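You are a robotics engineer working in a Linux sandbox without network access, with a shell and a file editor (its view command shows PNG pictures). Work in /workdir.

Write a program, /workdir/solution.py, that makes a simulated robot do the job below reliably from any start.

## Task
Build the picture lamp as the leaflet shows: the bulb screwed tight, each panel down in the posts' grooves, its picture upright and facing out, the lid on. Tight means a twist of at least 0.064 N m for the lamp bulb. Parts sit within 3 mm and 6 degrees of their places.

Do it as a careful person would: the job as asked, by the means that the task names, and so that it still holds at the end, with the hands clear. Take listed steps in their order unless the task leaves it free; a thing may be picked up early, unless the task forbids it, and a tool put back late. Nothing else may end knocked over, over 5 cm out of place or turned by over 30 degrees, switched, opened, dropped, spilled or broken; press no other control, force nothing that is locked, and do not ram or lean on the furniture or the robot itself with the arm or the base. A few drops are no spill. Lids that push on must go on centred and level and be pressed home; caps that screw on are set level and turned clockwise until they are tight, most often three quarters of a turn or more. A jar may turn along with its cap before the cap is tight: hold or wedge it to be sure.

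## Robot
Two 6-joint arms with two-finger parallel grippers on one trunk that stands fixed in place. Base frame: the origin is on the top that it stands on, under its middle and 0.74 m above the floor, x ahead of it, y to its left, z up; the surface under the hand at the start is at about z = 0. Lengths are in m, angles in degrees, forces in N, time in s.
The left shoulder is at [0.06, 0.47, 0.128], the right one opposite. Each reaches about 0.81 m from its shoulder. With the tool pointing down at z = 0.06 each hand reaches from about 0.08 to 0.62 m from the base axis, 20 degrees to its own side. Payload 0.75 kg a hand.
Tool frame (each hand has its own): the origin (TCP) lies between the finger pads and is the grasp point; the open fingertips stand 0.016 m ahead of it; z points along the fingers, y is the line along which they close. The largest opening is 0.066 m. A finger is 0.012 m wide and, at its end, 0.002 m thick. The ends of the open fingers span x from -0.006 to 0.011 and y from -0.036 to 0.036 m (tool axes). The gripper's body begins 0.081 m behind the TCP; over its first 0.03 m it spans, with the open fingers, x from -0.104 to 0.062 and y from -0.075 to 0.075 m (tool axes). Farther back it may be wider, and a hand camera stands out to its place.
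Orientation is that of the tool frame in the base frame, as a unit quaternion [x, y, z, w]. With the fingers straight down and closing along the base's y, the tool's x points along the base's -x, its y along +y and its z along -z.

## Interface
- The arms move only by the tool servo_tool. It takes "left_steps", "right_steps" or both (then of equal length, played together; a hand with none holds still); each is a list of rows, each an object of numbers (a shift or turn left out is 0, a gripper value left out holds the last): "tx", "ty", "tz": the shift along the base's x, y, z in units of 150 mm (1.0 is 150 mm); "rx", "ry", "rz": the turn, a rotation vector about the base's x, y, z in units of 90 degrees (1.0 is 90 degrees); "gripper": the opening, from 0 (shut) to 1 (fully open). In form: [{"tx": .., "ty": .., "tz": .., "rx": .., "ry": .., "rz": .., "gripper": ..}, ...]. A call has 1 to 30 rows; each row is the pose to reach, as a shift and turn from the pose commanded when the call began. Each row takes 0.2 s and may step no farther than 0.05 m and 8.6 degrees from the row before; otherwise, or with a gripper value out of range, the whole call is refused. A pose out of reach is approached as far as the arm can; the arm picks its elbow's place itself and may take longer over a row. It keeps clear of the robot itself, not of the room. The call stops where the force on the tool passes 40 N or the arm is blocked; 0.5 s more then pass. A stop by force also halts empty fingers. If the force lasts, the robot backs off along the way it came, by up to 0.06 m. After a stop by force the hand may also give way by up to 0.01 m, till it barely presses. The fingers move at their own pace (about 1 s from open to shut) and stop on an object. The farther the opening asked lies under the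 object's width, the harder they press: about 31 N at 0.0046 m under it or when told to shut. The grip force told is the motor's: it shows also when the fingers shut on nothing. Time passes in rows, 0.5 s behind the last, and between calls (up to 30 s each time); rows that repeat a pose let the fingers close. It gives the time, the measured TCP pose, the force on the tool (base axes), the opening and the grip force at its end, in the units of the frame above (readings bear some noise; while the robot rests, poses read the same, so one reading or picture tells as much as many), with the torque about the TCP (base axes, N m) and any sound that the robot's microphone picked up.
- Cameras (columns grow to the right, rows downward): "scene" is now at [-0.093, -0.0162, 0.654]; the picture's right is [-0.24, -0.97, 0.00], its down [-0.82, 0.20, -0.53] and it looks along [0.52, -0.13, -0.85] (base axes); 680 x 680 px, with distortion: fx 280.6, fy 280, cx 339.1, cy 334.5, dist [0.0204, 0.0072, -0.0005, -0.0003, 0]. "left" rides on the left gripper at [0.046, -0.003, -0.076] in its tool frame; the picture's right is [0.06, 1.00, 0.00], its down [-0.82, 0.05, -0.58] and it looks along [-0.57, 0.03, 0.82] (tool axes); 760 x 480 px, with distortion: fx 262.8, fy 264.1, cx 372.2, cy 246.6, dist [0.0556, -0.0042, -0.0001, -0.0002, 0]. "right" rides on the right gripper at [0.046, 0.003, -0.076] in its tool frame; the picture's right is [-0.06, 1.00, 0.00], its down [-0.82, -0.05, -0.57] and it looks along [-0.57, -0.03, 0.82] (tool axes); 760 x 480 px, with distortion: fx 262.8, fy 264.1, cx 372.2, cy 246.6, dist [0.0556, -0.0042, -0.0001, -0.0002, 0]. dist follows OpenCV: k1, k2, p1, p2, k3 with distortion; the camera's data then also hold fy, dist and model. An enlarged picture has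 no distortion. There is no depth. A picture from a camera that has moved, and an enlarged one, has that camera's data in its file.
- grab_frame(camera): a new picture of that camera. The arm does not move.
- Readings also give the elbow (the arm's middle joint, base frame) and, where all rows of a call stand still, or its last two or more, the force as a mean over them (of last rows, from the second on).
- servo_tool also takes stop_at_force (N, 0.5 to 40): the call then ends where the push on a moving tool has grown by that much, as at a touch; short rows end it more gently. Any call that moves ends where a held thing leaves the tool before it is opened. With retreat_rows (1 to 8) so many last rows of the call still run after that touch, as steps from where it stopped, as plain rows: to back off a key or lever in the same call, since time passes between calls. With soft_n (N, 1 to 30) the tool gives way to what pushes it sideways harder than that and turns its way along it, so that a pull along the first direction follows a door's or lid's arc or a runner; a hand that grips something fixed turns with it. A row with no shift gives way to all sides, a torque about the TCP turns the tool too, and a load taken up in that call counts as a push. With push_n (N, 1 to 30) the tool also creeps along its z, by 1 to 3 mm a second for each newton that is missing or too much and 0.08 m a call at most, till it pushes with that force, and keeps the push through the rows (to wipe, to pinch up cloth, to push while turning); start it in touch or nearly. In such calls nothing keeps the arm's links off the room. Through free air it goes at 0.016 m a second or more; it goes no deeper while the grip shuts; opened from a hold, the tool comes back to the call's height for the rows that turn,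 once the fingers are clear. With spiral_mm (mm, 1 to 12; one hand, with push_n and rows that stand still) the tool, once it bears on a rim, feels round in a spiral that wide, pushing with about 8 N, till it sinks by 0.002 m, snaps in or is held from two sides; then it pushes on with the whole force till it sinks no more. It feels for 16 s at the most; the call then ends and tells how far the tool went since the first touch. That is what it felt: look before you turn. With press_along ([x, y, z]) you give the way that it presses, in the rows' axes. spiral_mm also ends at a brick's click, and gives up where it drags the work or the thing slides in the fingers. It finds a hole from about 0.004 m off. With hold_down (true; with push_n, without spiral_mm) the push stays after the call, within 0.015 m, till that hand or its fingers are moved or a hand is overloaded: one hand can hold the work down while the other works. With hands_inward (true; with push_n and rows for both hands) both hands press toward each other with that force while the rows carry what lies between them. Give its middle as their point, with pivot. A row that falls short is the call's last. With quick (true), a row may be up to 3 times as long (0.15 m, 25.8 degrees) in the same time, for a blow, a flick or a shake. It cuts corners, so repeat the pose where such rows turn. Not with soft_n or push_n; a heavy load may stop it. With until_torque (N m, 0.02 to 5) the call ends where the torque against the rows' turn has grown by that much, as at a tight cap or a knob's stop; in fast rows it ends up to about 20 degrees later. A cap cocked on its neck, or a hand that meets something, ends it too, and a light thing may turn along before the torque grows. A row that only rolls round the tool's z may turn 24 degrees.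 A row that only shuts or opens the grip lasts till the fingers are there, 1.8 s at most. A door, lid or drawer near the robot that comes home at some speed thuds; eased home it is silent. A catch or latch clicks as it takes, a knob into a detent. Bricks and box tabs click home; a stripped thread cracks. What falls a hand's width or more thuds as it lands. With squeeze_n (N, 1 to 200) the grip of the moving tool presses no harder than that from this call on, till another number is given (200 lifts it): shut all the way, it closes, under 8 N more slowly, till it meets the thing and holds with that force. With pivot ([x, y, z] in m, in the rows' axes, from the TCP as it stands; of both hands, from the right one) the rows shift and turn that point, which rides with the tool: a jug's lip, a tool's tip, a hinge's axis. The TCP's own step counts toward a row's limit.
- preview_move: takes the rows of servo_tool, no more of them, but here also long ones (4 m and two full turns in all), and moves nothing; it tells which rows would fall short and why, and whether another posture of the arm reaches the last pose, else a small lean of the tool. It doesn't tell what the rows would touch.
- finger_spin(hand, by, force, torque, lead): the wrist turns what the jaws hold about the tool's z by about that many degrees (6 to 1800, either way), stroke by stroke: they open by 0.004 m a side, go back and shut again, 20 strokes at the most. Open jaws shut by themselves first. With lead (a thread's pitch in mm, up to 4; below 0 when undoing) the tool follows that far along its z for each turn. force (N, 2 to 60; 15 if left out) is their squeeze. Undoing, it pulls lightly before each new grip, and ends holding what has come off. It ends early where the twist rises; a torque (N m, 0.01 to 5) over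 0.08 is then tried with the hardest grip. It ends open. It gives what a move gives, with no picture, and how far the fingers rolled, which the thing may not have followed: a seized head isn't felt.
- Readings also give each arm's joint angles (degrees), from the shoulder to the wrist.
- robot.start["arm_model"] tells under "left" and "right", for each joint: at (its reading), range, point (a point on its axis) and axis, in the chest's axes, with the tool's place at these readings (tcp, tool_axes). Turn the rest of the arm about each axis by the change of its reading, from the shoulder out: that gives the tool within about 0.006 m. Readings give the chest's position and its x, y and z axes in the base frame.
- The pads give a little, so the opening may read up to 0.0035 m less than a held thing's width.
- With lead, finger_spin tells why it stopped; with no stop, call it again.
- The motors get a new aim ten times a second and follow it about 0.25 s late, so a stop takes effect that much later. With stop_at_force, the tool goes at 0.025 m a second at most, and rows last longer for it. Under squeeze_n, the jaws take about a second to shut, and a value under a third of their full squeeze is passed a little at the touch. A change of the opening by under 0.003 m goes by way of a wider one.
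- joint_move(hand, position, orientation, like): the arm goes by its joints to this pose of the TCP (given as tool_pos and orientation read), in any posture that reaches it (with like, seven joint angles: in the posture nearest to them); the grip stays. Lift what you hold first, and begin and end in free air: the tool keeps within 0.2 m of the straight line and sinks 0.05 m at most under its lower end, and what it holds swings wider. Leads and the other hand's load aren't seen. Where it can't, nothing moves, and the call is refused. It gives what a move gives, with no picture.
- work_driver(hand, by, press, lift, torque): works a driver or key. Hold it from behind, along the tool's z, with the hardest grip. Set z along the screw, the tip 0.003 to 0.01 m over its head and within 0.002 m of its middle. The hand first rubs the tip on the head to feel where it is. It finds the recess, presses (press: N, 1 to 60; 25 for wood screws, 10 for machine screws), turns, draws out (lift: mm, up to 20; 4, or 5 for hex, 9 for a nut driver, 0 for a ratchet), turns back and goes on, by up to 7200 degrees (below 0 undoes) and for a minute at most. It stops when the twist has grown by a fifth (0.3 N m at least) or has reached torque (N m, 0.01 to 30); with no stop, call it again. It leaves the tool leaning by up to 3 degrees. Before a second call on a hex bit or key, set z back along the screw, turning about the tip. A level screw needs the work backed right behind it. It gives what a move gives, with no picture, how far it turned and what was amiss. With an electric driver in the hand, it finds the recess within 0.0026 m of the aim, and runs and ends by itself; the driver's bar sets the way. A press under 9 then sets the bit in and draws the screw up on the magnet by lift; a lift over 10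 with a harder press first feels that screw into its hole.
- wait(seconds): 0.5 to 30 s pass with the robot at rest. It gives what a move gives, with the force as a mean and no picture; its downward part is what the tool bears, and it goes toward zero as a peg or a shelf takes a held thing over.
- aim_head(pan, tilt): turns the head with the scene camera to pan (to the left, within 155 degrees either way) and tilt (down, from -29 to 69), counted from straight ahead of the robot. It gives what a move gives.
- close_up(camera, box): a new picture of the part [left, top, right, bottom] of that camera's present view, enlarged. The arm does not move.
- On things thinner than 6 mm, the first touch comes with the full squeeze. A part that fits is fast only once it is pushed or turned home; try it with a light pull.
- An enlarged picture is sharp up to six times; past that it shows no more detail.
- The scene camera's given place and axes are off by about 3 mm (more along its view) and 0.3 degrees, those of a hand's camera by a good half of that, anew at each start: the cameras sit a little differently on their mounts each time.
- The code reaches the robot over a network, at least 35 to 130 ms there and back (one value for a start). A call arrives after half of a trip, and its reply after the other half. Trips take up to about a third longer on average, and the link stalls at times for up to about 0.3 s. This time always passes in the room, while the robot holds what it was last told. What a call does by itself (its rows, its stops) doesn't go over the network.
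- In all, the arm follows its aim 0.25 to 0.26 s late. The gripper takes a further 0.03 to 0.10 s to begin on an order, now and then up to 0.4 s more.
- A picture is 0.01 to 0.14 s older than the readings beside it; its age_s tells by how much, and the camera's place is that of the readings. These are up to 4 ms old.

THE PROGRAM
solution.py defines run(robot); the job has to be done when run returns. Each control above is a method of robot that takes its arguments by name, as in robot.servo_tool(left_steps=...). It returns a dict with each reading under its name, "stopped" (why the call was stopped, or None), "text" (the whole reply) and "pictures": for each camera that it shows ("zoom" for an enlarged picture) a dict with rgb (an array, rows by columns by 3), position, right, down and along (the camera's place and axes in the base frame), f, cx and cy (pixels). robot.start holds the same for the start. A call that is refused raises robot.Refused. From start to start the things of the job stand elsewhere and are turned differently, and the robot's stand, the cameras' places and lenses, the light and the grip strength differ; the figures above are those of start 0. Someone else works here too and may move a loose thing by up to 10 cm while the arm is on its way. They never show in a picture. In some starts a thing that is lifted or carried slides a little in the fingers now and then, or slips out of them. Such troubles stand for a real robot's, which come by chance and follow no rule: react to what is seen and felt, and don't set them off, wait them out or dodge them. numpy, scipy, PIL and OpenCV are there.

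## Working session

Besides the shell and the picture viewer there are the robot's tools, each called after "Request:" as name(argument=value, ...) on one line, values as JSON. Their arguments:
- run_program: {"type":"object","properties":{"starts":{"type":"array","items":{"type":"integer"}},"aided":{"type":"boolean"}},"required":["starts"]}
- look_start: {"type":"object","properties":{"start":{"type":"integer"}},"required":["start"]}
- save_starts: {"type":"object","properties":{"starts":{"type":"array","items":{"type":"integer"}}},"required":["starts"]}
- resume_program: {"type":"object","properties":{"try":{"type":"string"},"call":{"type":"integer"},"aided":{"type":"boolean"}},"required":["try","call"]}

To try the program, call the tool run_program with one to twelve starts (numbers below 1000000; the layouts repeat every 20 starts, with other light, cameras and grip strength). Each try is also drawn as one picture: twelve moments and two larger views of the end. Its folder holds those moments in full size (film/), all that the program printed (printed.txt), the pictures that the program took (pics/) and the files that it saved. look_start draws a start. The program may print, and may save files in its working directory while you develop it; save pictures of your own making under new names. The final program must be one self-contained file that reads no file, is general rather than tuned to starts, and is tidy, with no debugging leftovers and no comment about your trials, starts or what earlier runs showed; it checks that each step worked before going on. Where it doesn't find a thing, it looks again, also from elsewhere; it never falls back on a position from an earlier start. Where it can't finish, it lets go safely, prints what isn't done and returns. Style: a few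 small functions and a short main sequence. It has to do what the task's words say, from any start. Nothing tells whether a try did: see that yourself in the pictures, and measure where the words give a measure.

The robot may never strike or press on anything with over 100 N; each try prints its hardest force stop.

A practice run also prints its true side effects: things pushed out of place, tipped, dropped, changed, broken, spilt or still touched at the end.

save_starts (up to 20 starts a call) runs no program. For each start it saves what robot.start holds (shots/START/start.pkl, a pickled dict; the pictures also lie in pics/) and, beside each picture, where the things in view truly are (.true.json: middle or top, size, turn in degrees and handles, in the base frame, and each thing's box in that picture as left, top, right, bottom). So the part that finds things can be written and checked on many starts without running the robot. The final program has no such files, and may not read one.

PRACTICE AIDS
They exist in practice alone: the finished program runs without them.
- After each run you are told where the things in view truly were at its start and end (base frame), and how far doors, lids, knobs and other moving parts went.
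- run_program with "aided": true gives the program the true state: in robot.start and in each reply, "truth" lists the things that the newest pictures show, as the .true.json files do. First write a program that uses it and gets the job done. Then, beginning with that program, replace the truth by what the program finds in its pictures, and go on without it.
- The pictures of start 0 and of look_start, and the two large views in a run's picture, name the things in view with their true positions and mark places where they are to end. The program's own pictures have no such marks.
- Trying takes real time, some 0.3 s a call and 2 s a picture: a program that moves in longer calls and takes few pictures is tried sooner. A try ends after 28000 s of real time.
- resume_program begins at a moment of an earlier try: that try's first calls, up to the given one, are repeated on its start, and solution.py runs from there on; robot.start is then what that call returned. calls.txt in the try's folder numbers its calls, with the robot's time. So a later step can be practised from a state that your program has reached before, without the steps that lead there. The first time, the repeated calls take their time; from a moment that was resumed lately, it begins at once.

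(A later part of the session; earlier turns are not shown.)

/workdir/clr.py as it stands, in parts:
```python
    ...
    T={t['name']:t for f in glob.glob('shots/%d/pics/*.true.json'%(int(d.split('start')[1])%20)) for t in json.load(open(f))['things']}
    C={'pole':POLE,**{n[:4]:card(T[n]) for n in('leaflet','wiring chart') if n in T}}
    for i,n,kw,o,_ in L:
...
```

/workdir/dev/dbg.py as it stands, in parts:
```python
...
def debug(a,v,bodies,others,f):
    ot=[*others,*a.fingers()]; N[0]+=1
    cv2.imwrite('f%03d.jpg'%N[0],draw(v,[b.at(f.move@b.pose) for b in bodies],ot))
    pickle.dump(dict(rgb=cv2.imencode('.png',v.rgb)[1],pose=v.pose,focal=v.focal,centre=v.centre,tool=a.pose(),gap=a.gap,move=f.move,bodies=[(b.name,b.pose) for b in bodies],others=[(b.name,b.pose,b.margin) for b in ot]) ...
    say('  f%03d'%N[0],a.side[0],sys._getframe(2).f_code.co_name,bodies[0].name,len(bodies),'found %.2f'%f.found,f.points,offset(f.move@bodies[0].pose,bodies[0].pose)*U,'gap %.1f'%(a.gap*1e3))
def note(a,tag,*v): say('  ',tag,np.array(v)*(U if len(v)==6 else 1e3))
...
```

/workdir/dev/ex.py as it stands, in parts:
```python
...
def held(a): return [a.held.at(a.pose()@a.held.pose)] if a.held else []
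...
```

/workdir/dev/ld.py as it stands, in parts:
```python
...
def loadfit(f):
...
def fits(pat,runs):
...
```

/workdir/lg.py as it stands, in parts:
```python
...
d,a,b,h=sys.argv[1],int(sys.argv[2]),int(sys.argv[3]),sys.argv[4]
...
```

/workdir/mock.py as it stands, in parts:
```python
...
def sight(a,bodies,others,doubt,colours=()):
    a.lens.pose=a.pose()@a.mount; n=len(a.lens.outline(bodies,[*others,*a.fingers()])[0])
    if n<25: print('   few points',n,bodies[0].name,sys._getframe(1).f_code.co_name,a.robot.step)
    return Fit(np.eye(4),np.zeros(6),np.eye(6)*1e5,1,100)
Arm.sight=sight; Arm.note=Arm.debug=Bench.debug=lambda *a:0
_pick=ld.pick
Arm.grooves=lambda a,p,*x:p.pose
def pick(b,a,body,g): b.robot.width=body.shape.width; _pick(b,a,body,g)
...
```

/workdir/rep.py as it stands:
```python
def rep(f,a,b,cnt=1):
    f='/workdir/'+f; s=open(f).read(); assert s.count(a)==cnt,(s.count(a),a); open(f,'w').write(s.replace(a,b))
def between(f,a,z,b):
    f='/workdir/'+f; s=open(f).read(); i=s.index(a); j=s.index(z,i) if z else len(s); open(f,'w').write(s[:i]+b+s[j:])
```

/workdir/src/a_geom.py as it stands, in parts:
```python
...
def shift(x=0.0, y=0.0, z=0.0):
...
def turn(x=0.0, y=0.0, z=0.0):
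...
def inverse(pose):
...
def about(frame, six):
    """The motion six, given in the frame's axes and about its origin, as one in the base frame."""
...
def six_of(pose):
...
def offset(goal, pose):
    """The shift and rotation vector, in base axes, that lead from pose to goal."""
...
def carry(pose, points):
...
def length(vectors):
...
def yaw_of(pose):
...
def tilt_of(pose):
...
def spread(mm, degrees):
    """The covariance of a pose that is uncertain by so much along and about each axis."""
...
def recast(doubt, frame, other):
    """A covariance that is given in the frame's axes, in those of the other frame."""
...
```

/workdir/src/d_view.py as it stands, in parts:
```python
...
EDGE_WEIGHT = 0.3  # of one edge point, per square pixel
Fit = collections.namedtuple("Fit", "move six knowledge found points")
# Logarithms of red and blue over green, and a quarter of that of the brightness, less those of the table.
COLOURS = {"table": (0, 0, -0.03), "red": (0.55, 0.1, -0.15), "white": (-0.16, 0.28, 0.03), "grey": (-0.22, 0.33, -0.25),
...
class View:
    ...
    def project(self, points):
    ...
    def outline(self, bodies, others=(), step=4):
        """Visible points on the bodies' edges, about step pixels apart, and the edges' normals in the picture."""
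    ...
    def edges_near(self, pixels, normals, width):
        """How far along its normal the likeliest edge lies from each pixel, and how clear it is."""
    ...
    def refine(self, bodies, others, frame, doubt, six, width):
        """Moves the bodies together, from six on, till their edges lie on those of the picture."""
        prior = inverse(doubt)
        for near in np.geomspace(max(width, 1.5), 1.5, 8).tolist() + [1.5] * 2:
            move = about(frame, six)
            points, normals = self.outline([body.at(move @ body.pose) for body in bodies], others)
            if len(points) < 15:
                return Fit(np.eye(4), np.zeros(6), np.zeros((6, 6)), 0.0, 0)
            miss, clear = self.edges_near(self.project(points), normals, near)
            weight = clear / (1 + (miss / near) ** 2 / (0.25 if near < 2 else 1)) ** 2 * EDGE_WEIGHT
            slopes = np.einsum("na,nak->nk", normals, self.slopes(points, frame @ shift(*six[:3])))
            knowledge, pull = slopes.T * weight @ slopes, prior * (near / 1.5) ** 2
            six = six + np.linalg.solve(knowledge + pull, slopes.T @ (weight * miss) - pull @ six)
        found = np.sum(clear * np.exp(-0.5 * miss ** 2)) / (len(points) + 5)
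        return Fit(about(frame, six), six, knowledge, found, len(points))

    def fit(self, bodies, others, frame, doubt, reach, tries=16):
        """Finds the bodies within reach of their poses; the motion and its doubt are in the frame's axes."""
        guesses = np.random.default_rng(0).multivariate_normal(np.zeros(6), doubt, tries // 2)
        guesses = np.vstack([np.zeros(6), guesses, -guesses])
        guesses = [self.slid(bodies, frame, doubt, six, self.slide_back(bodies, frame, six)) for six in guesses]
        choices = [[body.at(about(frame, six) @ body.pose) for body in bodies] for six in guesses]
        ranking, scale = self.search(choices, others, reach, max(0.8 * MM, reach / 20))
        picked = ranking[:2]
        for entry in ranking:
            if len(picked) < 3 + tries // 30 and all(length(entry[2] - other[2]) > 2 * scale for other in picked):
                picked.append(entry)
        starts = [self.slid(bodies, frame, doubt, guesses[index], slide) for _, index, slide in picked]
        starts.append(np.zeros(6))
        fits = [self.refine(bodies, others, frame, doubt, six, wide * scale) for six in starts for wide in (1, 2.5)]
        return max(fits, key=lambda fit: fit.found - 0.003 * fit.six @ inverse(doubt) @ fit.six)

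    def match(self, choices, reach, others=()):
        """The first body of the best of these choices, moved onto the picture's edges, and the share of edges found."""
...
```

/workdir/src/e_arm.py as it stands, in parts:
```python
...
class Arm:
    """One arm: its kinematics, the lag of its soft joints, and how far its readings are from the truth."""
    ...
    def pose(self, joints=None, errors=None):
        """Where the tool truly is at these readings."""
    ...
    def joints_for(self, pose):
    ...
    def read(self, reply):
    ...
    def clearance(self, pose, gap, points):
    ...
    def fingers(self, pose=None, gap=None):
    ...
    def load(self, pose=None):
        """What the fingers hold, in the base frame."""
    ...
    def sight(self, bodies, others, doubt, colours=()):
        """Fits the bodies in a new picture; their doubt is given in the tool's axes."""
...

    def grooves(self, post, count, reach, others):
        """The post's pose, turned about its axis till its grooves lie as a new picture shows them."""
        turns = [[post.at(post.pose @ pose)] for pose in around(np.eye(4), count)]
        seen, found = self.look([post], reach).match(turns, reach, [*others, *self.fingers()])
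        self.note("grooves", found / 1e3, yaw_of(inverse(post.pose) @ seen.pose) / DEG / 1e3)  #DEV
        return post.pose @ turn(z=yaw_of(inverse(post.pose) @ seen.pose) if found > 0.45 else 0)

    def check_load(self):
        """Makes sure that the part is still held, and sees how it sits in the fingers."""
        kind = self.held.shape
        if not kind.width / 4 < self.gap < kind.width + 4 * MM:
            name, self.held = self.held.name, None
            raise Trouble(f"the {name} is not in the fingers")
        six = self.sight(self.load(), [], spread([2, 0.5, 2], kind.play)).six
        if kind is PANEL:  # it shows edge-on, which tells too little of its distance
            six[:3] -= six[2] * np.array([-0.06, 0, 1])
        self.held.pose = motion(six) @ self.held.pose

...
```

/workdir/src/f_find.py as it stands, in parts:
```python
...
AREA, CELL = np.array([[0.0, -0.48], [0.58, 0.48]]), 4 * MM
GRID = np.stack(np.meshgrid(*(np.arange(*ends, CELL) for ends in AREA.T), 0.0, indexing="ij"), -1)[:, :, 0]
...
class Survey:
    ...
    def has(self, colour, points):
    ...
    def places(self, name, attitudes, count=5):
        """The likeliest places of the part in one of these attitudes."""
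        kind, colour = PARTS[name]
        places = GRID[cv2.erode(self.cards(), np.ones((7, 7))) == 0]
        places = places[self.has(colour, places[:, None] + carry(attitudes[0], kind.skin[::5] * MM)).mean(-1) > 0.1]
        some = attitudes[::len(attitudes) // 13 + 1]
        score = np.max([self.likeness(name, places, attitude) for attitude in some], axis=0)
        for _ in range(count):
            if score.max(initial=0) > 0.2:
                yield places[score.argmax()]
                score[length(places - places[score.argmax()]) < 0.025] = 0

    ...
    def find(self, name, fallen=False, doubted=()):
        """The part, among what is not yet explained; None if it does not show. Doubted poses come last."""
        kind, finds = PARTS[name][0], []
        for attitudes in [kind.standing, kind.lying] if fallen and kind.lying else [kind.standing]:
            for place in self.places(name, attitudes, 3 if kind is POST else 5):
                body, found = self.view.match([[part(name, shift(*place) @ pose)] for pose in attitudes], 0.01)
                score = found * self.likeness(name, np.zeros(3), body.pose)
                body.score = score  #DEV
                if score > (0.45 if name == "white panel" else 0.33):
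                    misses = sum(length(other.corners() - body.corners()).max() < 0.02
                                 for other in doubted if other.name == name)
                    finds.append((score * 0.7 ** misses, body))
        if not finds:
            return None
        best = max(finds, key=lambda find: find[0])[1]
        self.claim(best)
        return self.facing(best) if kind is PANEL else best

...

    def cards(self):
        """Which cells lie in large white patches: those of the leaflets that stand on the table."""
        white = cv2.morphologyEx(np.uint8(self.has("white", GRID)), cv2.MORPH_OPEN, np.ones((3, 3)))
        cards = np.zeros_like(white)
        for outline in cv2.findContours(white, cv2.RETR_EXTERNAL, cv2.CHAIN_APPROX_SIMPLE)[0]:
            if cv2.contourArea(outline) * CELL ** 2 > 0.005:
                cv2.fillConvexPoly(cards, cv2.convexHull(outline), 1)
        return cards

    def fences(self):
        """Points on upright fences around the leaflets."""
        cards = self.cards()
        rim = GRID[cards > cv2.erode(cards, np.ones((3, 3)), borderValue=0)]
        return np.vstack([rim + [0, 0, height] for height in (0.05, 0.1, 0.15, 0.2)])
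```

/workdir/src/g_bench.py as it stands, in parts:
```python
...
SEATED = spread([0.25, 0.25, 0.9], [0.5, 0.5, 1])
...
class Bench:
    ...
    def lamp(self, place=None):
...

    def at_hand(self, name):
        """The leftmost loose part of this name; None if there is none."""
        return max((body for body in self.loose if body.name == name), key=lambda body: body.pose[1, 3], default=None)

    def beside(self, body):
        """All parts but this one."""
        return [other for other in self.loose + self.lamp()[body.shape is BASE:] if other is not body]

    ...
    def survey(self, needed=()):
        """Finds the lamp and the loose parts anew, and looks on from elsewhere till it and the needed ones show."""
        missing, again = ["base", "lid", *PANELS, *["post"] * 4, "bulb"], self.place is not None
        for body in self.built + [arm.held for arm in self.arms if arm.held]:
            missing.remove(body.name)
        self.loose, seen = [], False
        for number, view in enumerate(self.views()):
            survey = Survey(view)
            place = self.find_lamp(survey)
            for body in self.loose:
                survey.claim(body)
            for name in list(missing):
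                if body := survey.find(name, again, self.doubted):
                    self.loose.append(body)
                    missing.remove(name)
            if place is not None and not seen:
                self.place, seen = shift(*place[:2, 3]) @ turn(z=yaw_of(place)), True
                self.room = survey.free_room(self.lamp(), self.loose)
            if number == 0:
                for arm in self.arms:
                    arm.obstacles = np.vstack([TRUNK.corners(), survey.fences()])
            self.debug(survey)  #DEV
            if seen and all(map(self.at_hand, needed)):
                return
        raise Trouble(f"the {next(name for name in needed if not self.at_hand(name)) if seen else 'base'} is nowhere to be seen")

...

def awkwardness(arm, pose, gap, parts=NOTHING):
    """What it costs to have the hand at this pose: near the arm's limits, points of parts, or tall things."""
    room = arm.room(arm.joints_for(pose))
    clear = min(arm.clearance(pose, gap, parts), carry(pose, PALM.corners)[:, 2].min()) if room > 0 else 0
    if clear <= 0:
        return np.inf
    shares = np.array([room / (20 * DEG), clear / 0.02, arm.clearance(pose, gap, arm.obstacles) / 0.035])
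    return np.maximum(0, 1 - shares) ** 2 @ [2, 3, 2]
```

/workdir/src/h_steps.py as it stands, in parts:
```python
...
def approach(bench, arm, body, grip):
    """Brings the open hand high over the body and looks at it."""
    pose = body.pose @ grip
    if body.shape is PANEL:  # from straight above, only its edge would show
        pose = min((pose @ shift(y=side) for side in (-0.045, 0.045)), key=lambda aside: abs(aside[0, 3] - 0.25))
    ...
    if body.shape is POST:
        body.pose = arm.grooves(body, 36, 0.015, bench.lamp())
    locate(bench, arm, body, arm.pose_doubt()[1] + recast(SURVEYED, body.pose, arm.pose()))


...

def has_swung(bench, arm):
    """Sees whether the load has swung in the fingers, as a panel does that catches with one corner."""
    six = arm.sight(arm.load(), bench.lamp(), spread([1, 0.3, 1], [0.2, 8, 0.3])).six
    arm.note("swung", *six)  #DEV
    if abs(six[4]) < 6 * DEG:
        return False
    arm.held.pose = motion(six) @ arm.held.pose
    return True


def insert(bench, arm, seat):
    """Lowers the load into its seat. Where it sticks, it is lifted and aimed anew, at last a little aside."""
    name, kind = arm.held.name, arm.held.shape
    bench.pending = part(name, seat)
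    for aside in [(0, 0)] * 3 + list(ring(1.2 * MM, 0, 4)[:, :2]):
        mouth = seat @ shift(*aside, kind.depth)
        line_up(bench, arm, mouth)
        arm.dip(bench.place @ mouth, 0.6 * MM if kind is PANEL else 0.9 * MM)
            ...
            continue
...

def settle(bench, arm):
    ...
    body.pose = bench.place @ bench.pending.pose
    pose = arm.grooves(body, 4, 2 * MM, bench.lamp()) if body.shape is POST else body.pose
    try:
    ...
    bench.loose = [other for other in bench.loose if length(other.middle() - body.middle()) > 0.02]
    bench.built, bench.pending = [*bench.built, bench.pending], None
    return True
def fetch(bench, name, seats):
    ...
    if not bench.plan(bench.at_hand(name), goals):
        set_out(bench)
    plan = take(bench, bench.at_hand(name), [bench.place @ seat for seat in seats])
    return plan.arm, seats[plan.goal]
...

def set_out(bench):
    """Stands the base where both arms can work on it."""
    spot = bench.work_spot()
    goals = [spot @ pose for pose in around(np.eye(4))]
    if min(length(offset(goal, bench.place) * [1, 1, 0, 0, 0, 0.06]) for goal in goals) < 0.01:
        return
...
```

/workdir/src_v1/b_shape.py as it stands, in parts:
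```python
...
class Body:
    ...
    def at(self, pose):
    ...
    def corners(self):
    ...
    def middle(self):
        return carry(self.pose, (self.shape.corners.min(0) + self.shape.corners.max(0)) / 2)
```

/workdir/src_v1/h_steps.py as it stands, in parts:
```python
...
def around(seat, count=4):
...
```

View /workdir/v/m.jpg

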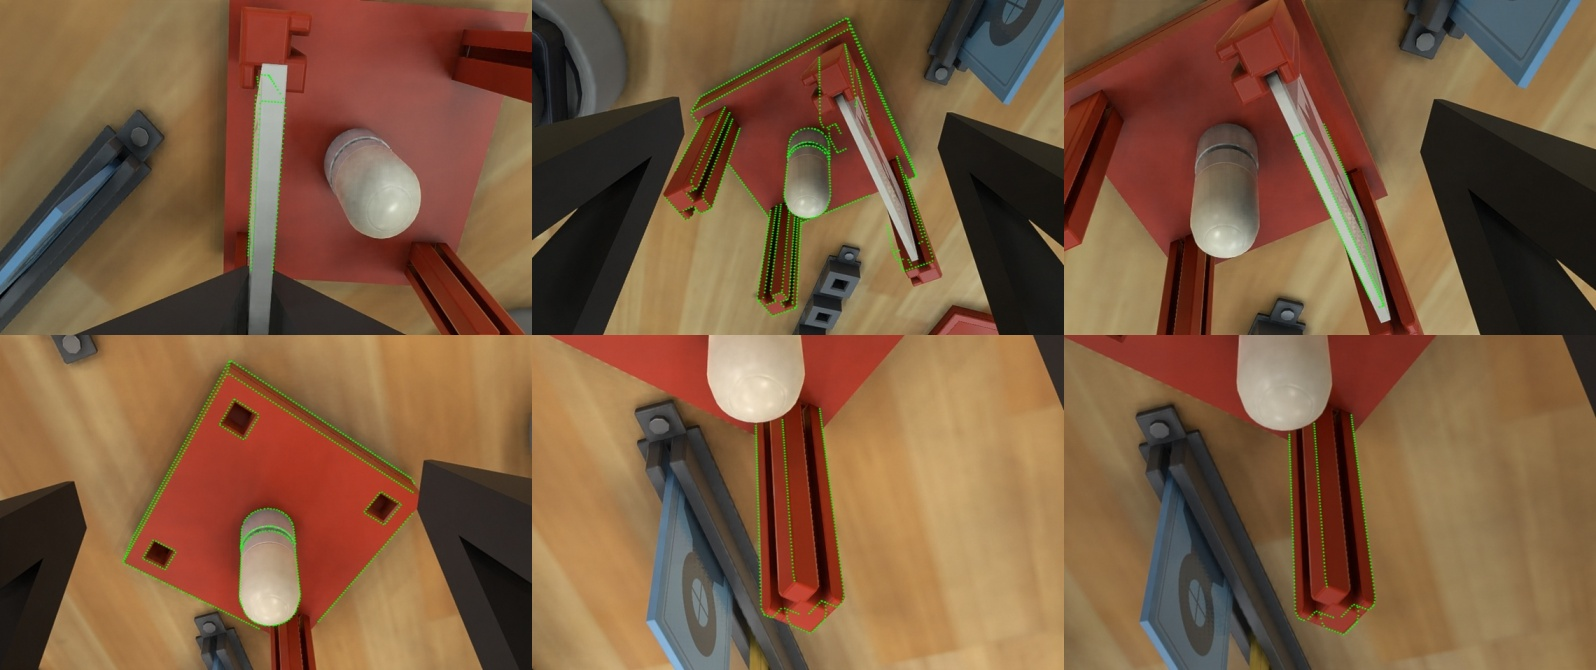

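```bash
cd /workdir && cat > t2.py <<'E'
import sys,time; sys.path.insert(0,'dev')
from ld import *
def quarters(v,b,others):
    r=[]
    for k in range(4):
        c=b.at(b.pose@turn(z=k*QUARTER)); f=v.refine([c],others,c.pose,spread(1,1),np.zeros(6),2); r.append((f.found,f.points))
    return np.array(r)
for tag in('(approach|locate) post.*gap 5','(approach|locate) post.*gap 3','settle post'):
    R=[]
    for f in fits(tag,'02[56]*'):
        v=loadfit(f); b=v.bodies[0].at(v.k['move']@v.bodies[0].pose); q=quarters(v,b,v.others)
        if q[:,0].max()<.56: continue
        R.append((f[14:17]+f[-11:-4],q))
    for c in(0.,.3,.5):
        M=[]
        for f,q in R: e=(q[:,0]-c)*q[:,1]; M.append(((e[0]-e[1:].max())/q[0,1],f))
        M.sort(); print(tag,c,len(R),' '.join('%.2f %s'%m for m in M[:9]),'med %.2f'%M[len(M)//2][0])
E
OMP_NUM_THREADS=1 python t2.py > /tmp/a.txt &
cat > t3.py <<'E'
import sys,time,re; sys.path.insert(0,'dev')
from ld import *
import scipy.linalg as sl
def ms(v,B):
    P,N=v.outline(B,v.others); miss,clear=v.edges_near(v.project(P),N,1.5); f=clear*np.exp(-.5*miss**2)
    e=sl.eigh(N.T*f@N,N.T@N+np.eye(2)*1.0,eigvals_only=True); return f.sum()/(len(f)+5),e.mean(),e[0]
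for tag in('has_swung','settle .* panel','check_load .* panel','settle post','check_load post','check_load bulb','locate .* panel','locate post','settle bulb'):
    R=[]
    for f in fits(tag,'026*' if 'post' in tag else '02[56]*'):
        v=loadfit(f)
        try: R.append((*ms(v,[b.at(v.k['move']@b.pose) for b in v.bodies]),f[14:17]+f[-11:-4]))
        except Exception: pass
    R.sort(key=lambda r:r[2]); print(tag,len(R),'med',np.median([r[:3] for r in R],0),' | '.join('%.2f %.2f %.2f %s'%r for r in [r for r in R if r[0]>.55][:6]))
E
OMP_NUM_THREADS=1 python t3.py; wait; cat /tmp/a.txt
```

```text
has_swung 12 med [0.81 0.76 0.7 ] 0.73 0.44 0.04 02622/f069 | 0.71 0.69 0.64 02633/f074 | 0.84 0.76 0.65 02634/f096 | 0.80 0.75 0.67 02634/f105 | 0.68 0.72 0.69 02633/f083 | 0.70 0.73 0.71 02633/f101
settle .* panel 61 med [0.9  0.64 0.33] 0.72 0.41 0.06 02622/f072 | 0.84 0.48 0.07 02634/f116 | 0.90 0.52 0.09 02525/f083 | 0.68 0.43 0.13 02622/f071 | 0.92 0.55 0.13 02633/f076 | 0.90 0.55 0.17 02541/f084
check_load .* panel 81 med [0.89 0.86 0.81] 0.81 0.62 0.36 02622/f065 | 0.88 0.77 0.61 02541/f073 | 0.83 0.75 0.63 02550/f074 | 0.72 0.70 0.65 02550/f072 | 0.88 0.79 0.67 02563/f063 | 0.86 0.79 0.67 02550/f080
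settle post 48 med [0.72 0.68 0.66] 0.65 0.48 0.23 02621/f045 | 0.63 0.51 0.33 02621/f040 | 0.73 0.57 0.34 02621/f046 | 0.62 0.52 0.37 02631/f039 | 0.69 0.56 0.37 02633/f038 | 0.72 0.58 0.37 02621/f041
check_load post 57 med [0.77 0.76 0.68] 0.70 0.67 0.52 02622/f033 | 0.69 0.67 0.57 02633/f034 | 0.70 0.68 0.58 02633/f055 | 0.79 0.75 0.58 02622/f049 | 0.77 0.74 0.59 02633/f053 | 0.76 0.73 0.61 02622/f051
check_load bulb 52 med [0.76 0.78 0.74] 0.58 0.58 0.50 02633/f014 | 0.69 0.68 0.53 02634/f012 | 0.58 0.60 0.55 02527/f010 | 0.59 0.59 0.56 02532/f020 | 0.60 0.60 0.57 02532/f028 | 0.67 0.67 0.58 02541/f012
locate .* panel 25 med [0.88 0.7  0.46] 0.68 0.44 0.17 02633/f096 | 0.62 0.42 0.20 02634/f118 | 0.83 0.59 0.32 02634/f091 | 0.77 0.60 0.39 02634/f100 | 0.79 0.61 0.40 02631/f073 | 0.84 0.65 0.41 02633/f068
locate post 71 med [0.77 0.76 0.67] 0.71 0.67 0.51 02633/f052 | 0.70 0.67 0.52 02633/f051 | 0.74 0.70 0.56 02622/f048 | 0.73 0.70 0.56 02622/f047 | 0.76 0.72 0.56 02631/f057 | 0.58 0.59 0.56 02621/f028
settle bulb 33 med [0.86 0.86 0.79] 0.67 0.64 0.48 02550/f020 | 0.85 0.84 0.77 02550/f021 | 0.85 0.85 0.78 02631/f017 | 0.87 0.86 0.78 02563/f018 | 0.85 0.85 0.79 02527/f016 | 0.87 0.87 0.81 02634/f015
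(approach|locate) post.*gap 5 0.0 70 -0.36 02538/f028 -0.36 02538/f029 -0.33 02621/f029 -0.31 02621/f028 0.01 02540/f029 0.06 02637/f035 0.12 02628/f040 0.14 02550/f042 0.14 02622/f037 med 0.27
(approach|locate) post.*gap 5 0.3 70 -0.24 02538/f029 -0.24 02538/f028 -0.21 02621/f029 -0.20 02621/f028 0.09 02540/f029 0.18 02621/f030 0.20 02550/f042 0.21 02538/f049 0.21 02634/f082 med 0.27
(approach|locate) post.*gap 5 0.5 70 -0.16 02538/f029 -0.15 02538/f028 -0.13 02621/f029 -0.12 02621/f028 0.14 02540/f029 0.16 02633/f051 0.16 02634/f082 0.16 02622/f047 0.18 02550/f054 med 0.24
(approach|locate) post.*gap 3 0.0 64 -0.40 02538/f030 -0.39 02538/f031 0.17 02546/f038 0.17 02546/f046 0.18 02622/f038 0.18 02550/f043 0.18 02637/f037 0.19 02631/f049 0.19 02527/f052 med 0.29
(approach|locate) post.*gap 3 0.3 64 -0.27 02538/f030 -0.26 02538/f031 0.20 02546/f038 0.21 02550/f043 0.21 02538/f050 0.21 02546/f029 0.22 02637/f037 0.22 02527/f052 0.22 02631/f049 med 0.27
(approach|locate) post.*gap 3 0.5 64 -0.18 02538/f030 -0.17 02538/f031 0.17 02550/f055 0.18 02563/f038 0.19 02550/f034 0.20 02621/f033 0.20 02546/f038 0.20 02622/f048 0.21 02633/f052 med 0.24
settle post 0.0 80 -0.95 02621/f040 -0.94 02628/f047 -0.93 02621/f046 -0.92 02631/f039 -0.91 02633/f038 -0.90 02621/f041 -0.89 02628/f048 -0.88 02631/f036 -0.87 02634/f059 med 0.16
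settle post 0.3 80 -0.61 02628/f047 -0.60 02621/f040 -0.58 02621/f046 -0.57 02628/f048 -0.57 02631/f039 -0.56 02633/f038 -0.55 02621/f041 -0.53 02631/f036 -0.53 02634/f059 med 0.23
settle post 0.5 80 -0.39 02628/f047 -0.37 02621/f040 -0.36 02628/f048 -0.35 02621/f046 -0.33 02633/f038 -0.33 02631/f039 -0.32 02538/f039 -0.31 02621/f041 -0.31 02538/f040 med 0.20
```

```bash
cd /workdir && python - <<'E'
from rep import *
f='src/d_view.py'
rep(f,'''Fit = collections.namedtuple("Fit", "move six knowledge found points")
''','''# found: the share of the edge points that show; weakest: that share across the direction in which it is least.
Fit = collections.namedtuple("Fit", "move six knowledge points found weakest")
''')
rep(f,'np.zeros((6, 6)), 0.0, 0)','np.zeros((6, 6)), 0, 0.0, 0.0)')
rep(f,'''        found = np.sum(clear * np.exp(-0.5 * miss ** 2)) / (len(points) + 5)
        return Fit(about(frame, six), six, knowledge, found, len(points))
''','''        found = clear * np.exp(-0.5 * miss ** 2)
        weakest = np.linalg.eigvals(inverse(normals.T @ normals + np.eye(2)) @ (normals.T * found @ normals)).real.min()
        return Fit(about(frame, six), six, knowledge, len(points), found.sum() / (len(points) + 5), weakest)
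''')
rep(f,'key=lambda fit: fit.found - 0.003 *','key=lambda fit: fit.found + 0.1 * fit.weakest - 0.003 *')
between('src/e_arm.py','    def grooves(','    def check_load','''    def grooves(self, post, others):
        """The post's pose, turned about its axis till its grooves lie as a new picture shows them."""
        view, others = self.look([post], 0.015), [*others, *self.fingers()]
        seen, _ = view.match([[post.at(post.pose @ pose)] for pose in around(np.eye(4), 36)], 0.015, others)
        poses = [seen.pose @ pose for pose in around(np.eye(4))]
        fits = [view.refine([post.at(pose)], others, pose, spread(1, 1), np.zeros(6), 2) for pose in poses]
        proofs = [(fit.found - 0.45) * fit.points for fit in fits]
        yaw = yaw_of(inverse(post.pose) @ poses[np.argmax(proofs)])
        self.note("grooves", *np.sort(proofs)[::-1][:2] / 1e3, yaw / DEG / 1e3)  #DEV
        return post.pose @ turn(z=yaw if max(proofs) > 0 else 0)

''')
rep('src/h_steps.py','arm.grooves(body, 36, 0.015, bench.lamp())','arm.grooves(body, bench.beside(body))')
rep('src/h_steps.py','arm.grooves(body, 4, 2 * MM, bench.lamp())','arm.grooves(body, bench.lamp())')
rep('mock.py','1e5,1,100)','1e5,100,1,1)')
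rep('dev/dbg.py',"'found %.2f'%f.found,","'found %.2f %.2f'%(f.found,f.weakest),")
E
cat > t2.py <<'E'
import sys,time; sys.path.insert(0,'dev')
from ld import *
class A:
    look=lambda s,*a:s.v; fingers=lambda s:[]
    def note(s,t,*a): s.r=np.array(a)*1e3
a=A()
for tag in('(approach|locate) post.*gap 5','settle post'):
    R=[]
    for f in fits(tag,'02[56]*'):
        a.v=v=loadfit(f); b=v.bodies[0]
        if 'settle' in tag:
            base=[o for o in v.others if o.name=='base'][0]; b=b.at(min((base.pose@s for s in around(SEATS[POST])),key=lambda p:length((p-b.pose)[:3,3])))
        Arm.grooves(a,b,v.others); R.append((a.r[0]-a.r[1],f[14:17]+f[-11:-4],a.r.round().astype(int)))
    R.sort(key=lambda r:r[0]); print(tag,len(R),*['%s %s'%r[1:] for r in R if r[2][0]>0 and (abs(r[2][2])>5 or r[0]<30)])
E
OMP_NUM_THREADS=1 python t2.py > /tmp/a.txt &
cat > t3.py <<'E'
import sys,time,re; sys.path.insert(0,'dev')
from ld import *
v=loadfit('runs/026_start22/f069.pkl')
for a in range(-21,22,3):
    f=v.refine(v.bodies,v.others,v.k['tool'],spread([1,.3,1],[.2,15,.3]),np.r_[0,0,0,0,a*DEG,0],6); print(a,f.six*U,'%.2f %.2f'%(f.found,f.weakest))
E
OMP_NUM_THREADS=1 python t3.py; wait; cat /tmp/a.txt
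```

```text
-21 [-0.06  0.03 -0.37  0.01 -6.31 -0.12] 0.75 0.04
-18 [-0.07  0.03 -0.37  0.01 -6.3  -0.12] 0.75 0.04
-15 [ 0.2   0.04 -0.41  0.01 -6.58 -0.12] 0.81 0.13
-12 [ 0.44  0.04 -0.41  0.01 -6.72 -0.12] 0.81 0.07
-9 [ 0.34  0.04 -0.39  0.01 -6.62 -0.12] 0.82 0.06
-6 [ 0.04  0.04 -0.37  0.01 -6.36 -0.12] 0.81 0.13
-3 [ 0.17  0.02  0.28 -0.   -2.7  -0.14] 0.73 0.04
0 [ 0.01 -0.04  0.39 -0.05  0.47 -0.14] 0.65 0.04
3 [ 0.16 -0.24 -0.05 -0.18  5.8  -0.15] 0.50 0.06
6 [ 0.14 -0.24 -0.01 -0.18  5.7  -0.14] 0.50 0.06
9 [ 0.06 -0.26  0.1  -0.2   9.38 -0.18] 0.45 0.08
12 [-0.14 -0.26  0.03 -0.2  10.94 -0.13] 0.44 0.01
15 [-0.   -0.09  0.02 -0.07 14.75 -0.05] 0.46 0.03
18 [ 0.12 -0.12 -0.05 -0.08 18.68 -0.01] 0.46 0.03
21 [ 0.18 -0.12 -0.06 -0.09 20.22 -0.  ] 0.46 0.04
(approach|locate) post.*gap 5 94 02621/f029 [106  26 -90] 02621/f028 [109  21 -90] 02540/f071 [ 115   21 -142] 02540/f070 [ 121   22 -142] 02540/f047 [ 131   30 -141] 02538/f029 [122  19 -87] 02540/f069 [ 129   24 -142] 02538/f028 [131  23 -87] 02540/f046 [ 149   34 -141] 02540/f045 [ 161   31 -141]
settle post 86 02633/f049 [ 41  40 156] 02634/f033 [ 80  74 125] 02633/f038 [  70   63 -139] 02550/f041 [ 69  42 125] 02538/f040 [169 141 -88] 02628/f048 [118  79 -44] 02628/f047 [124  82 -44] 02538/f039 [188  88 -90]
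```

```bash
cd /workdir && python - <<'E'
from rep import *
rep('src/e_arm.py','''        poses = [seen.pose @ pose for pose in around(np.eye(4))]
''','''        expected = shift(*offset(seen.pose, post.pose)[:3]) @ post.pose
        poses = [pose @ quarter for pose in (seen.pose, expected) for quarter in around(np.eye(4))]
''')
rep('src/e_arm.py','pose, spread(1, 1), np.zeros(6), 2) for','pose, spread(1, 1), np.zeros(6), 4) for')
E
OMP_NUM_THREADS=1 python t2.py > /tmp/a.txt &
cat > t3.py <<'E'
import sys,time,re; sys.path.insert(0,'dev')
from ld import *
for f in fits('has_swung','026*'):
  v=loadfit(f); T=v.k['tool']; b=v.bodies[0]; out=[]
  for z in(0,6,12):
    r={a:v.refine([b.at(about(T@shift(z=z*MM),[0,0,0,0,a*DEG,0])@b.pose)],v.others,T,spread([.3,.3,1],.3),np.zeros(6),6) for a in range(-24,25)}
    a=max(r,key=lambda a:r[a].found+r[a].weakest); out.append('%d: %.2f %.2f'%(a,r[a].found,r[a].weakest))
  print(f[-11:],'%.2f'%r[0].weakest,out)
E
OMP_NUM_THREADS=1 python t3.py; wait; cat /tmp/a.txt; grep -A22 FAULT runs/026_start30/dev.txt | cut -c1-170; python lg.py 026_start30 98 104 right bulb | cut -c1-130; grep -A24 FAULT runs/026_start28/dev.txt | cut -c1-170
```

```text
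22/f069.pkl 0.03 ['-7: 0.81 0.07', '-6: 0.81 0.14', '-12: 0.78 0.79']
33/f073.pkl 0.61 ['1: 0.69 0.70', '2: 0.67 0.68', '-13: 0.67 0.67']
33/f074.pkl 0.65 ['1: 0.70 0.69', '0: 0.68 0.65', '-13: 0.68 0.68']
33/f083.pkl 0.51 ['1: 0.70 0.71', '1: 0.70 0.70', '1: 0.70 0.71']
33/f092.pkl 0.83 ['0: 0.85 0.83', '0: 0.85 0.83', '0: 0.85 0.83']
33/f101.pkl 0.59 ['1: 0.69 0.68', '1: 0.70 0.69', '-15: 0.70 0.71']
34/f096.pkl 0.64 ['1: 0.83 0.69', '1: 0.83 0.69', '1: 0.83 0.69']
34/f105.pkl 0.65 ['1: 0.78 0.67', '1: 0.79 0.67', '0: 0.80 0.65']
34/f114.pkl 0.70 ['0: 0.84 0.70', '0: 0.84 0.70', '0: 0.84 0.70']
34/f124.pkl 0.75 ['0: 0.86 0.75', '0: 0.86 0.75', '0: 0.86 0.75']
37/f068.pkl 0.69 ['0: 0.83 0.69', '0: 0.83 0.69', '0: 0.83 0.69']
37/f082.pkl 0.76 ['0: 0.86 0.76', '0: 0.86 0.76', '0: 0.86 0.76']
(approach|locate) post.*gap 5 94 02559/f026 [125 125   1] 02541/f051 [133 133  -1] 02633/f042 [79 79  0] 02629/f034 [110 110   0] 02563/f053 [124 124   0] 02631/f064 [123 123   0] 02538/f058 [135 135   0] 02633/f030 [107 106   0] 02637/f052 [124 124   0] 02621/f032 [122 121   0] 02637/f036 [96 96  0] 02559/f051 [125 125  -1] 02633/f059 [104 103   0] 02622/f055 [116 116   0] 02637/f027 [133 132   0] 02632/f026 [142 141   0] 02631/f048 [91 91  0] 02634/f052 [97 96  0] 02563/f029 [113 113   2] 02527/f027 [139 139   2] 02622/f029 [113 113   0] 02629/f026 [146 146   0] 02622/f037 [85 85  0] 02527/f043 [140 140  -2] 02634/f039 [107 106   0] 02541/f027 [130 129   0] 02550/f033 [104 104   0] 02621/f029 [106 105 -90] 02546/f037 [88 87  0] 02637/f035 [86 85  0] 02525/f026 [128 127   2] 02546/f045 [103 103   2] 02631/f056 [125 125   0] 02634/f040 [106 105   0] 02525/f050 [129 128  -1] 02621/f030 [66 65  0] 02637/f044 [146 145   0] 02634/f082 [168 167   0] 02546/f053 [135 134   4] 02634/f066 [90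 88  1] 02621/f028 [110 108 -90] 02631/f028 [123 122   0] 02633/f051 [99 98  0] 02628/f040 [96 94  0] 02550/f042 [67 65  3] 02634/f026 [132 130   0] 02540/f049 [124 122  -1] 02563/f045 [95 93 -2] 02563/f037 [102 100   2] 02550/f062 [107 105   3] 02622/f047 [108 106   0] 02527/f035 [112 109   4] 02550/f054 [103 100  -1] 02546/f028 [83 79  3] 02525/f042 [130 114  -2] 02527/f051 [113  95  -2] 02540/f029 [133 110   2] 02541/f043 [127 103  -1] 02634/f065 [95 68  1] 02538/f029 [122  30 -87] 02540/f071 [ 116   23 -142] 02540/f047 [ 131   37 -141] 02540/f070 [ 123   24 -142] 02538/f028 [131  31 -87] 02540/f069 [ 135   25 -142] 02540/f046 [ 151   33 -141] 02540/f045 [ 157   37 -141]
settle post 86 02525/f033 [197 197   0] 02525/f057 [75 75  0] 02634/f036 [169 169   2] 02559/f042 [118 118   0] 02637/f043 [118 118   0] 02633/f049 [40 40 66] 02538/f065 [155 155   0] 02621/f057 [40 39  0] 02546/f044 [152 151   0] 02559/f058 [81 81  0] 02546/f060 [156 156   0] 02631/f055 [112 111   0] 02633/f066 [80 79  0] 02546/f052 [155 155   0] 02633/f058 [173 172   0] 02637/f034 [185 184   0] 02527/f050 [171 171   0] 02637/f051 [193 192   0] 02622/f054 [182 181   0] 02540/f044 [188 187   0] 02541/f034 [189 188   1] 02632/f037 [242 241  -2] 02527/f058 [76 75  0] 02550/f061 [173 171   0] 02525/f049 [163 161   0] 02631/f071 [94 93  0] 02634/f081 [132 130   0] 02541/f058 [78 76  0] 02563/f060 [65 63  0] 02540/f056 [165 163   0] 02622/f045 [97 95  1] 02550/f053 [90 88  0] 02541/f042 [139 137   0] 02550/f069 [81 79  0] 02631/f063 [186 184   0] 02540/f036 [189 187   0] 02527/f042 [188 186   0] 02563/f036 [191 189   1] 02631/f039 [174 172   2] 02538/f039 [189 186 -90] 02546/f036 [87 84  0] 02621/f056 [47 44  0] 02538/f048 [238 235   0] 02634/f047 [180 177   0] 02559/f050 [193 190   0] 02631/f036 [175 172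   2] 02550/f052 [96 93  0] 02634/f073 [181 178   0] 02541/f050 [195 192   0] 02629/f033 [200 197   2] 02559/f041 [122 118   0] 02527/f034 [210 207   0] 02563/f044 [152 148   0] 02631/f035 [180 176   2] 02633/f050 [104 100   0] 02525/f041 [177 174   0] 02621/f040 [177 173   2] 02621/f041 [170 166   2] 02631/f040 [171 167   2] 02621/f045 [174 169   2] 02633/f041 [180 175   2] 02622/f046 [95 90  1] 02621/f046 [167 162   2] 02631/f046 [69 63  0] 02634/f059 [178 171   2] 02622/f036 [188 181   2] 02633/f037 [174 166   2] 02559/f033 [184 175   2] 02538/f040 [169 155 -88] 02637/f059 [83 65  0] 02563/f052 [114  94   3] 02629/f048 [91 70  1] 02628/f048 [143 120   0] 02622/f062 [66 42  0] 02628/f047 [147 123   0] 02634/f033 [142 101 125] 02550/f041 [133  78 125]
52 FAULT pick
54   f011 r locate bulb 1 found 0.88 229 [ 0.6 -0.2 -0.4 -0.  -0.   0. ] gap 42.9
63 !! Trouble: the bulb is not in the fingers
83   f012 survey [172.8   2.4] ['lid 0.79', 'whi -1.00', 'yel -1.00', 'blu -1.00', 'gre -1.00', 'pos 0.64', 'pos 0.63', 'pos 0.61', 'pos 0.42']
86   f013 r sight_lamp base 1 found 0.75 595 [-1.1 -0.8 -0.7  0.3  0.  -0.2] gap 65.3
87   f014 r settle bulb 1 found 0.12 203 [-0.  -0.3 -1.9  0.5 -0.1  0. ] gap 65.3
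88   f015 r settle bulb 1 found 0.22 187 [-0.4 -1.  -7.   2.1 -0.4  0.6] gap 65.3
89   f016 r settle bulb 1 found 0.44 162 [ -1.3  -3.7 -17.9   4.   -1.1   8.2] gap 65.3
101   f017 survey [172.8   2.4] ['lid 0.79', 'whi -1.00', 'yel -1.00', 'blu -1.00', 'gre -1.00', 'pos 0.63', 'pos 0.62', 'pos 0.62', 'pos 0.41', 'bul 0.38L']
101   pick bulb right cost 10.8 lean 68 [ 374.6 -357.2   12.2]
103 !! Trouble: the right arm was stopped: stopped in row 13 (right hand): the force on the tool passed its limit at 40 N (the readings are from after the stop); the comm
123   f018 survey [172.8   2.4] ['lid 0.79', 'whi -1.00', 'yel -1.00', 'blu -1.00', 'gre -1.00', 'pos 0.63', 'pos 0.62', 'pos 0.61', 'pos 0.42', 'bul 0.68L']
126   f019 r sight_lamp base 1 found 0.76 591 [-0.2 -0.3 -0.5  0.2 -0.  -0.1] gap 66.2
127   f020 r settle bulb 1 found 0.10 201 [ 0.1 -0.   0.   0.   0.1 -0. ] gap 66.2
128   f021 r settle bulb 1 found 0.22 187 [-0.4 -1.1 -7.5  2.2 -0.1  0.7] gap 66.2
129   f022 r settle bulb 1 found 0.42 161 [ -1.1  -3.3 -18.7   4.3  -1.   -3.2] gap 66.2
129 !! Trouble: no hand can bring the bulb to its place
149   f023 survey [172.8   2.4] ['lid 0.79', 'whi -1.00', 'yel -1.00', 'blu -1.00', 'gre -1.00', 'pos 0.64', 'pos 0.61', 'pos 0.61', 'pos 0.41', 'bul 0.60L']
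152   f024 r sight_lamp base 1 found 0.73 597 [-0.2 -0.2 -0.3  0.2  0.  -0. ] gap 66.2
153   f025 r settle bulb 1 found 0.10 202 [-0.  -0.  -0.3  0.1 -0.2  0. ] gap 66.2
154   f026 r settle bulb 1 found 0.30 183 [-0.3 -1.3 -8.8  2.5 -0.3  0.4] gap 66.2
155   f027 r settle bulb 1 found 0.44 161 [ -1.3  -4.1 -18.9   4.3  -1.7   8.5] gap 66.2
155 !! Trouble: no hand can bring the bulb to its place
98 close_up ([0.345, -0.369, 0.012], -77.0, 93)
99 close_up ([0.345, -0.369, 0.012], -77.0, 93)
100 close_up ([0.345, -0.369, 0.012], -77.0, 93)
101 close_up ([0.345, -0.369, 0.012], -77.0, 93)
102 servo 1 190.7 [ 220.  -327.7  306.8] [-1.5 -2.2 -5.3] gap 65.3 0.0   ([0.345, -0.369, 0.012], -77.0, 93)
103 servo 13 193.7 [ 334.3 -358.2  170.9] [-5.2  2.1  0.5] gap 63.0 0.1  STOP ([0.345, -0.369, 0.012], -77.0, 93)
104 servo 0 194.7 [ 334.4 -359.8  170.4] [-2.1  0.3 -1. ] gap 59.7 0.1   ([0.345, -0.369, 0.012], -77.0, 93)
205 FAULT pick
207   f033 l locate base 1 found 0.91 408 [ 0.1  0.  -0.3  0.  -0.1  0. ] gap 43.5
215 !! Trouble: the base is not in the fingers
233   f034 survey [209.3   3.3] ['lid 0.81', 'whi -1.00', 'yel -1.00', 'blu -1.00', 'gre -1.00', 'pos 0.68', 'pos 0.65', 'pos 0.63', 'pos 0.79L']
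233   pick base left cost 2.9 lean 0 [209.3   3.3   0. ]
236   f035 l locate base 1 found 0.92 404 [-0.7 -1.   0.9 -0.1  0.3  0.6] gap 66.2
238   f036 l locate base 1 found 0.91 394 [ 0.2  0.3  0.2  0.1 -0.1 -0. ] gap 44.1
244   f037 l check_load base 1 found 0.71 443 [-0.4 -0.3 -0.2 -0.1  0.3  0.3] gap 23.1
252   f038 l sight_lamp base 2 found 0.87 726 [ 1.1  1.6  0.9 -0.2  0.1 -0.3] gap 66.0
252 !! Trouble: no hand can bring the post to its place
270   f039 survey [203.    6.2] ['lid 0.81', 'whi -1.00', 'yel -1.00', 'blu -1.00', 'gre -1.00', 'pos 0.69', 'pos 0.66', 'pos 0.65', 'pos 0.55L']
270   pick post right cost 0.2 lean 0 [ 242.7 -133.3    4.9]
273    grooves [0.8 1.6]
274   f040 r locate post 1 found 0.84 246 [-1.3 -1.4  0.4 -0.4  0.2  0.1] gap 55.9
276   f041 r locate post 1 found 0.84 294 [ 1.2  1.2 -0.1  0.2 -0.2 -0.2] gap 34.1
285   f042 r check_load post 1 found 0.79 184 [0.  0.6 0.3 0.3 0.2 0. ] gap 15.1
286   f043 r sight_lamp base 2 found 0.83 461 [ 1.  -0.6  0.8 -0.4  0.2  0.4] gap 15.1
288   f044 r check_load post 1 found 0.76 187 [-0.  -0.2 -0.  -0.1 -0.   0. ] gap 15.1
289   f045 r sight_lamp base 2 found 0.77 367 [-0.5 -0.3 -0.  -0.1  0.2  0. ] gap 15.1
290    dip 1 [-0.8 -0.3 -3.7 -0.3  0.1 -0.1]
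291    entered [-0.1]
292    pressed [0.3]
298   f046 r sight_lamp base 2 found 0.82 649 [-0.1 -0.1 -0.   0.1 -0.1  0.1] gap 66.0
299    grooves [   0.8 -178. ]
300   f047 r settle post 1 found 0.64 241 [ 0.1 -0.  -0.5  0.1 -0.2  0.3] gap 66.0
```

```bash
cd /workdir && python - <<'E'
import json,glob
for n in(18,7,5): print([(t['name'],t['size'],t['centre']) for t in json.load(open(glob.glob('shots/%d/pics/*scene.true.json'%n)[0]))['things'] if t['name'] in('leaflet','wiring chart')])
from rep import *
f='src/h_steps.py'
between(f,'def has_swung(','def insert(','''def has_swung(bench, arm):
    """Sees whether the load has swung about the fingertips, as a panel does that catches with one corner."""
    view, others = arm.look(arm.load(), 0.01), bench.lamp() + arm.fingers()
    poses = {angle: about(shift(z=0.012), [0, 0, 0, 0, angle * DEG, 0]) @ arm.held.pose for angle in range(-24, 25)}

    def score(angle):
        fit = view.refine([arm.held.at(arm.pose() @ poses[angle])], others, arm.pose(), spread(0.4, 0.3), np.zeros(6), 6)
        return fit.found + fit.weakest - 0.25 * (abs(angle) > 4)

    swing = max(poses, key=score)
    arm.note("swung", swing / 1e3, score(swing) / 1e3)  #DEV
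    if abs(swing) > 4:
        arm.held.pose = poses[swing]
    return abs(swing) > 4


''')
between(f,'    pose = arm.grooves(body, bench.lamp())','    bench.built, bench.pending = [','''    try:
        pose = arm.sight([body], bench.lamp(), recast(SEATED, body.pose, arm.pose())).move @ body.pose
    except Missing:
        return False
    height = pose[2, 3] - body.pose[2, 3]
    arm.note("seated", *six_of(inverse(body.pose) @ pose))  #DEV
    if height < -5 * MM:
        return False
    bench.loose = [other for other in bench.loose if length(other.middle() - body.middle()) > 0.025]
    if height > 4 * MM or tilt_of(pose) > (2.5 if body.shape is LID else 5) * DEG:
        bench.loose.append(body.at(pose))
        return False
''')
rep(f,'''        set_out(bench)
    plan = take''','''        set_out(bench, 0.03)
    plan = take''')
rep(f,'''def set_out(bench):
    """Stands the base where both arms can work on it."""''','''def set_out(bench, slack=0.01):
    """Stands the base where both arms can work on it, unless it is within slack of that place."""''')
rep(f,'for goal in goals) < 0.01:','for goal in goals) < slack:')
f='src/f_find.py'
between(f,'    def cards(self):',None,'''    def cards(self):
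        """For each large white patch, which is a leaflet standing on the table, the cells in it."""
        white = cv2.morphologyEx(np.uint8(self.has("white", GRID)), cv2.MORPH_OPEN, np.ones((3, 3)))
        outlines = cv2.findContours(white, cv2.RETR_EXTERNAL, cv2.CHAIN_APPROX_SIMPLE)[0]
        return [cv2.fillConvexPoly(0 * white, cv2.convexHull(outline), 1)
                for outline in outlines if cv2.contourArea(outline) * CELL ** 2 > 0.005]

    def fences(self):
        """Points on fences around the leaflets. One that shows its print leans back."""
        for card in self.cards():
            rim = GRID[card > cv2.erode(card, np.ones((3, 3)), borderValue=0)]
            lean = 0.2 if self.has("red", GRID[card > 0]).mean() > 0.04 else 0
            for height in (0.04, 0.08, 0.12, 0.16, 0.2):
                yield rim + height * np.array([lean, 0, 1])
''')
rep(f,'''        places = GRID[cv2.erode(self.cards(), np.ones((7, 7))) == 0]
''','''        cards = sum(self.cards(), np.zeros(GRID.shape[:2], np.uint8))
        places = GRID[cv2.erode(cards, np.ones((7, 7))) == 0]
''')
rep(f,'''                    misses = sum(length(other.corners() - body.corners()).max() < 0.02
                                 for other in doubted if other.name == name)
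                    finds.append((score * 0.7 ** misses, body))
''','''                    finds.append((score * 0.7 ** body.count_in(doubted), body))
''')
open('src/b_shape.py','w').write(open('src/b_shape.py').read()) if 0 else 0
rep('src/b_shape.py','''self.shape.corners.max(0)) / 2)
''','''self.shape.corners.max(0)) / 2)

    def count_in(self, bodies):
        """How many of the bodies are this one, at about this pose."""
        return sum(length(body.corners() - self.corners()).max() < 0.02 for body in bodies if body.name == self.name)
''')
f='src/g_bench.py'
rep(f,'survey.fences()','*survey.fences()')
between(f,'    def at_hand(','    def beside(','''    def at_hand(self, name):
        """The leftmost loose part of this name among those that gave the least trouble; None if there is none."""
        return min((body for body in self.loose if body.name == name), default=None,
                   key=lambda body: (body.count_in(self.doubted), -body.pose[1, 3]))

''')
between(f,'def awkwardness(',None,'''def awkwardness(arm, pose, gap, parts=NOTHING):
    """What it costs to have the hand at this pose: near the arm's limits, points of parts, or tall things."""
    room = arm.room(arm.joints_for(pose))
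    if room <= 0:
        return np.inf
    clear = min(arm.clearance(pose, gap, parts), carry(pose, PALM.corners)[:, 2].min())
    shares = np.array([room / (20 * DEG), clear / 0.02, arm.clearance(pose, gap, arm.obstacles) / 0.035])
    return np.maximum(0, 1 - shares) ** 2 @ [2, 3, 3] if shares.min() > 0 else np.inf
''')
rep('mock.py','Arm.grooves=','ld.has_swung=lambda *a:False; Arm.grooves=')
rep('src/e_arm.py','*np.sort(proofs)[::-1][:2] / 1e3','max(proofs) / 1e3')
E
(OMP_NUM_THREADS=1 python t.py 020_start20 021 > /tmp/a.txt 2>&1 & OMP_NUM_THREADS=1 python t.py 022 025_start38 > /tmp/b.txt 2>&1; wait); cat /tmp/a.txt /tmp/b.txt | sed 's/ [a-z]*:[lr]0.[0-4]\/0//g'
```

```text
[('leaflet', [0.42, 0.193, 0.265], [0.533, 0.181, 0.133]), ('wiring chart', [0.36, 0.133, 0.196], [0.47, -0.346, 0.098])]
[('leaflet', [0.42, 0.193, 0.265], [0.543, -0.019, 0.133]), ('wiring chart', [0.36, 0.133, 0.196], [0.47, -0.496, 0.098])]
[]
20 10 [160.   0.] 15 base l0.0/0 po:r0.9/12 bl:r1.4/12 li:r0.3/12 12s 1s
21 10 [172.   0.] 45 base r0.0/0 11s 1s
22 10 [172.   0.] 45 base l0.0/0 10s 1s
24 10 [172.   0.] 45 base l0.0/0 11s 1s
25 10 [156.   0.] 15 base r0.0/0 bu:r5.7/24 po:r1.6/12 wh:r1.6/24 11s 1s
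26 10 [156.   0.] 0 base l0.0/0 bu:r0.5/12 po:l0.5/0 po:l0.7/12 po:l0.8/12 wh:l1.7/0 11s 1s
27 10 [160.   0.] 15 base r0.0/0 po:r0.9/12 bl:r1.5/12 10s 1s
28 10 [200.   4.] 30 base l0.3/12 bl:l0.6/12 12s 1s
29 10 [172.   0.] 45 base r0.0/0 12s 1s
30 10 [172.   0.] 45 base l0.0/0 bu:r1.9/12 11s 1s
31 10 [172.   0.] 45 base l0.0/0 11s 1s
32 10 [128.   4.] 15 base r0.0/0 po:r2.4/24 po:r0.3/12 wh:r4.0/24 bl:l2.0/12 11s 1s
33 10 [172.   0.] 45 base l0.0/0 12s 1s
34 10 [172.   0.] 45 base r0.0/0 li:r0.3/12 12s 1s
35 10 [172.  20.] 0 base r0.0/0 10s 1s
36 10 [156.   4.] 75 base l0.0/0 bu:r0.5/12 po:r1.1/12 bl:l1.2/12 li:r0.3/12 10s 1s
37 10 [172.   0.] 45 base r0.2/0 po:r1.0/0 11s 1s
38 10 [156. -28.] 0 base r0.3/12 po:r0.8/0 wh:l0.9/0 bl:l1.7/0 gr:l4.8/24 11s 1s
39 10 [152.  12.] 30 base r0.0/0 po:r1.8/12 wh:l0.7/12 12s 1s
43 10 [164.  -8.] 60 base l0.0/0 po:r1.2/12 11s 1s
38 10 [156. -28.] 0 base r0.3/12 po:r0.8/0 wh:l0.5/0 bl:l1.7/0 gr:l4.8/24 9s 1s
```

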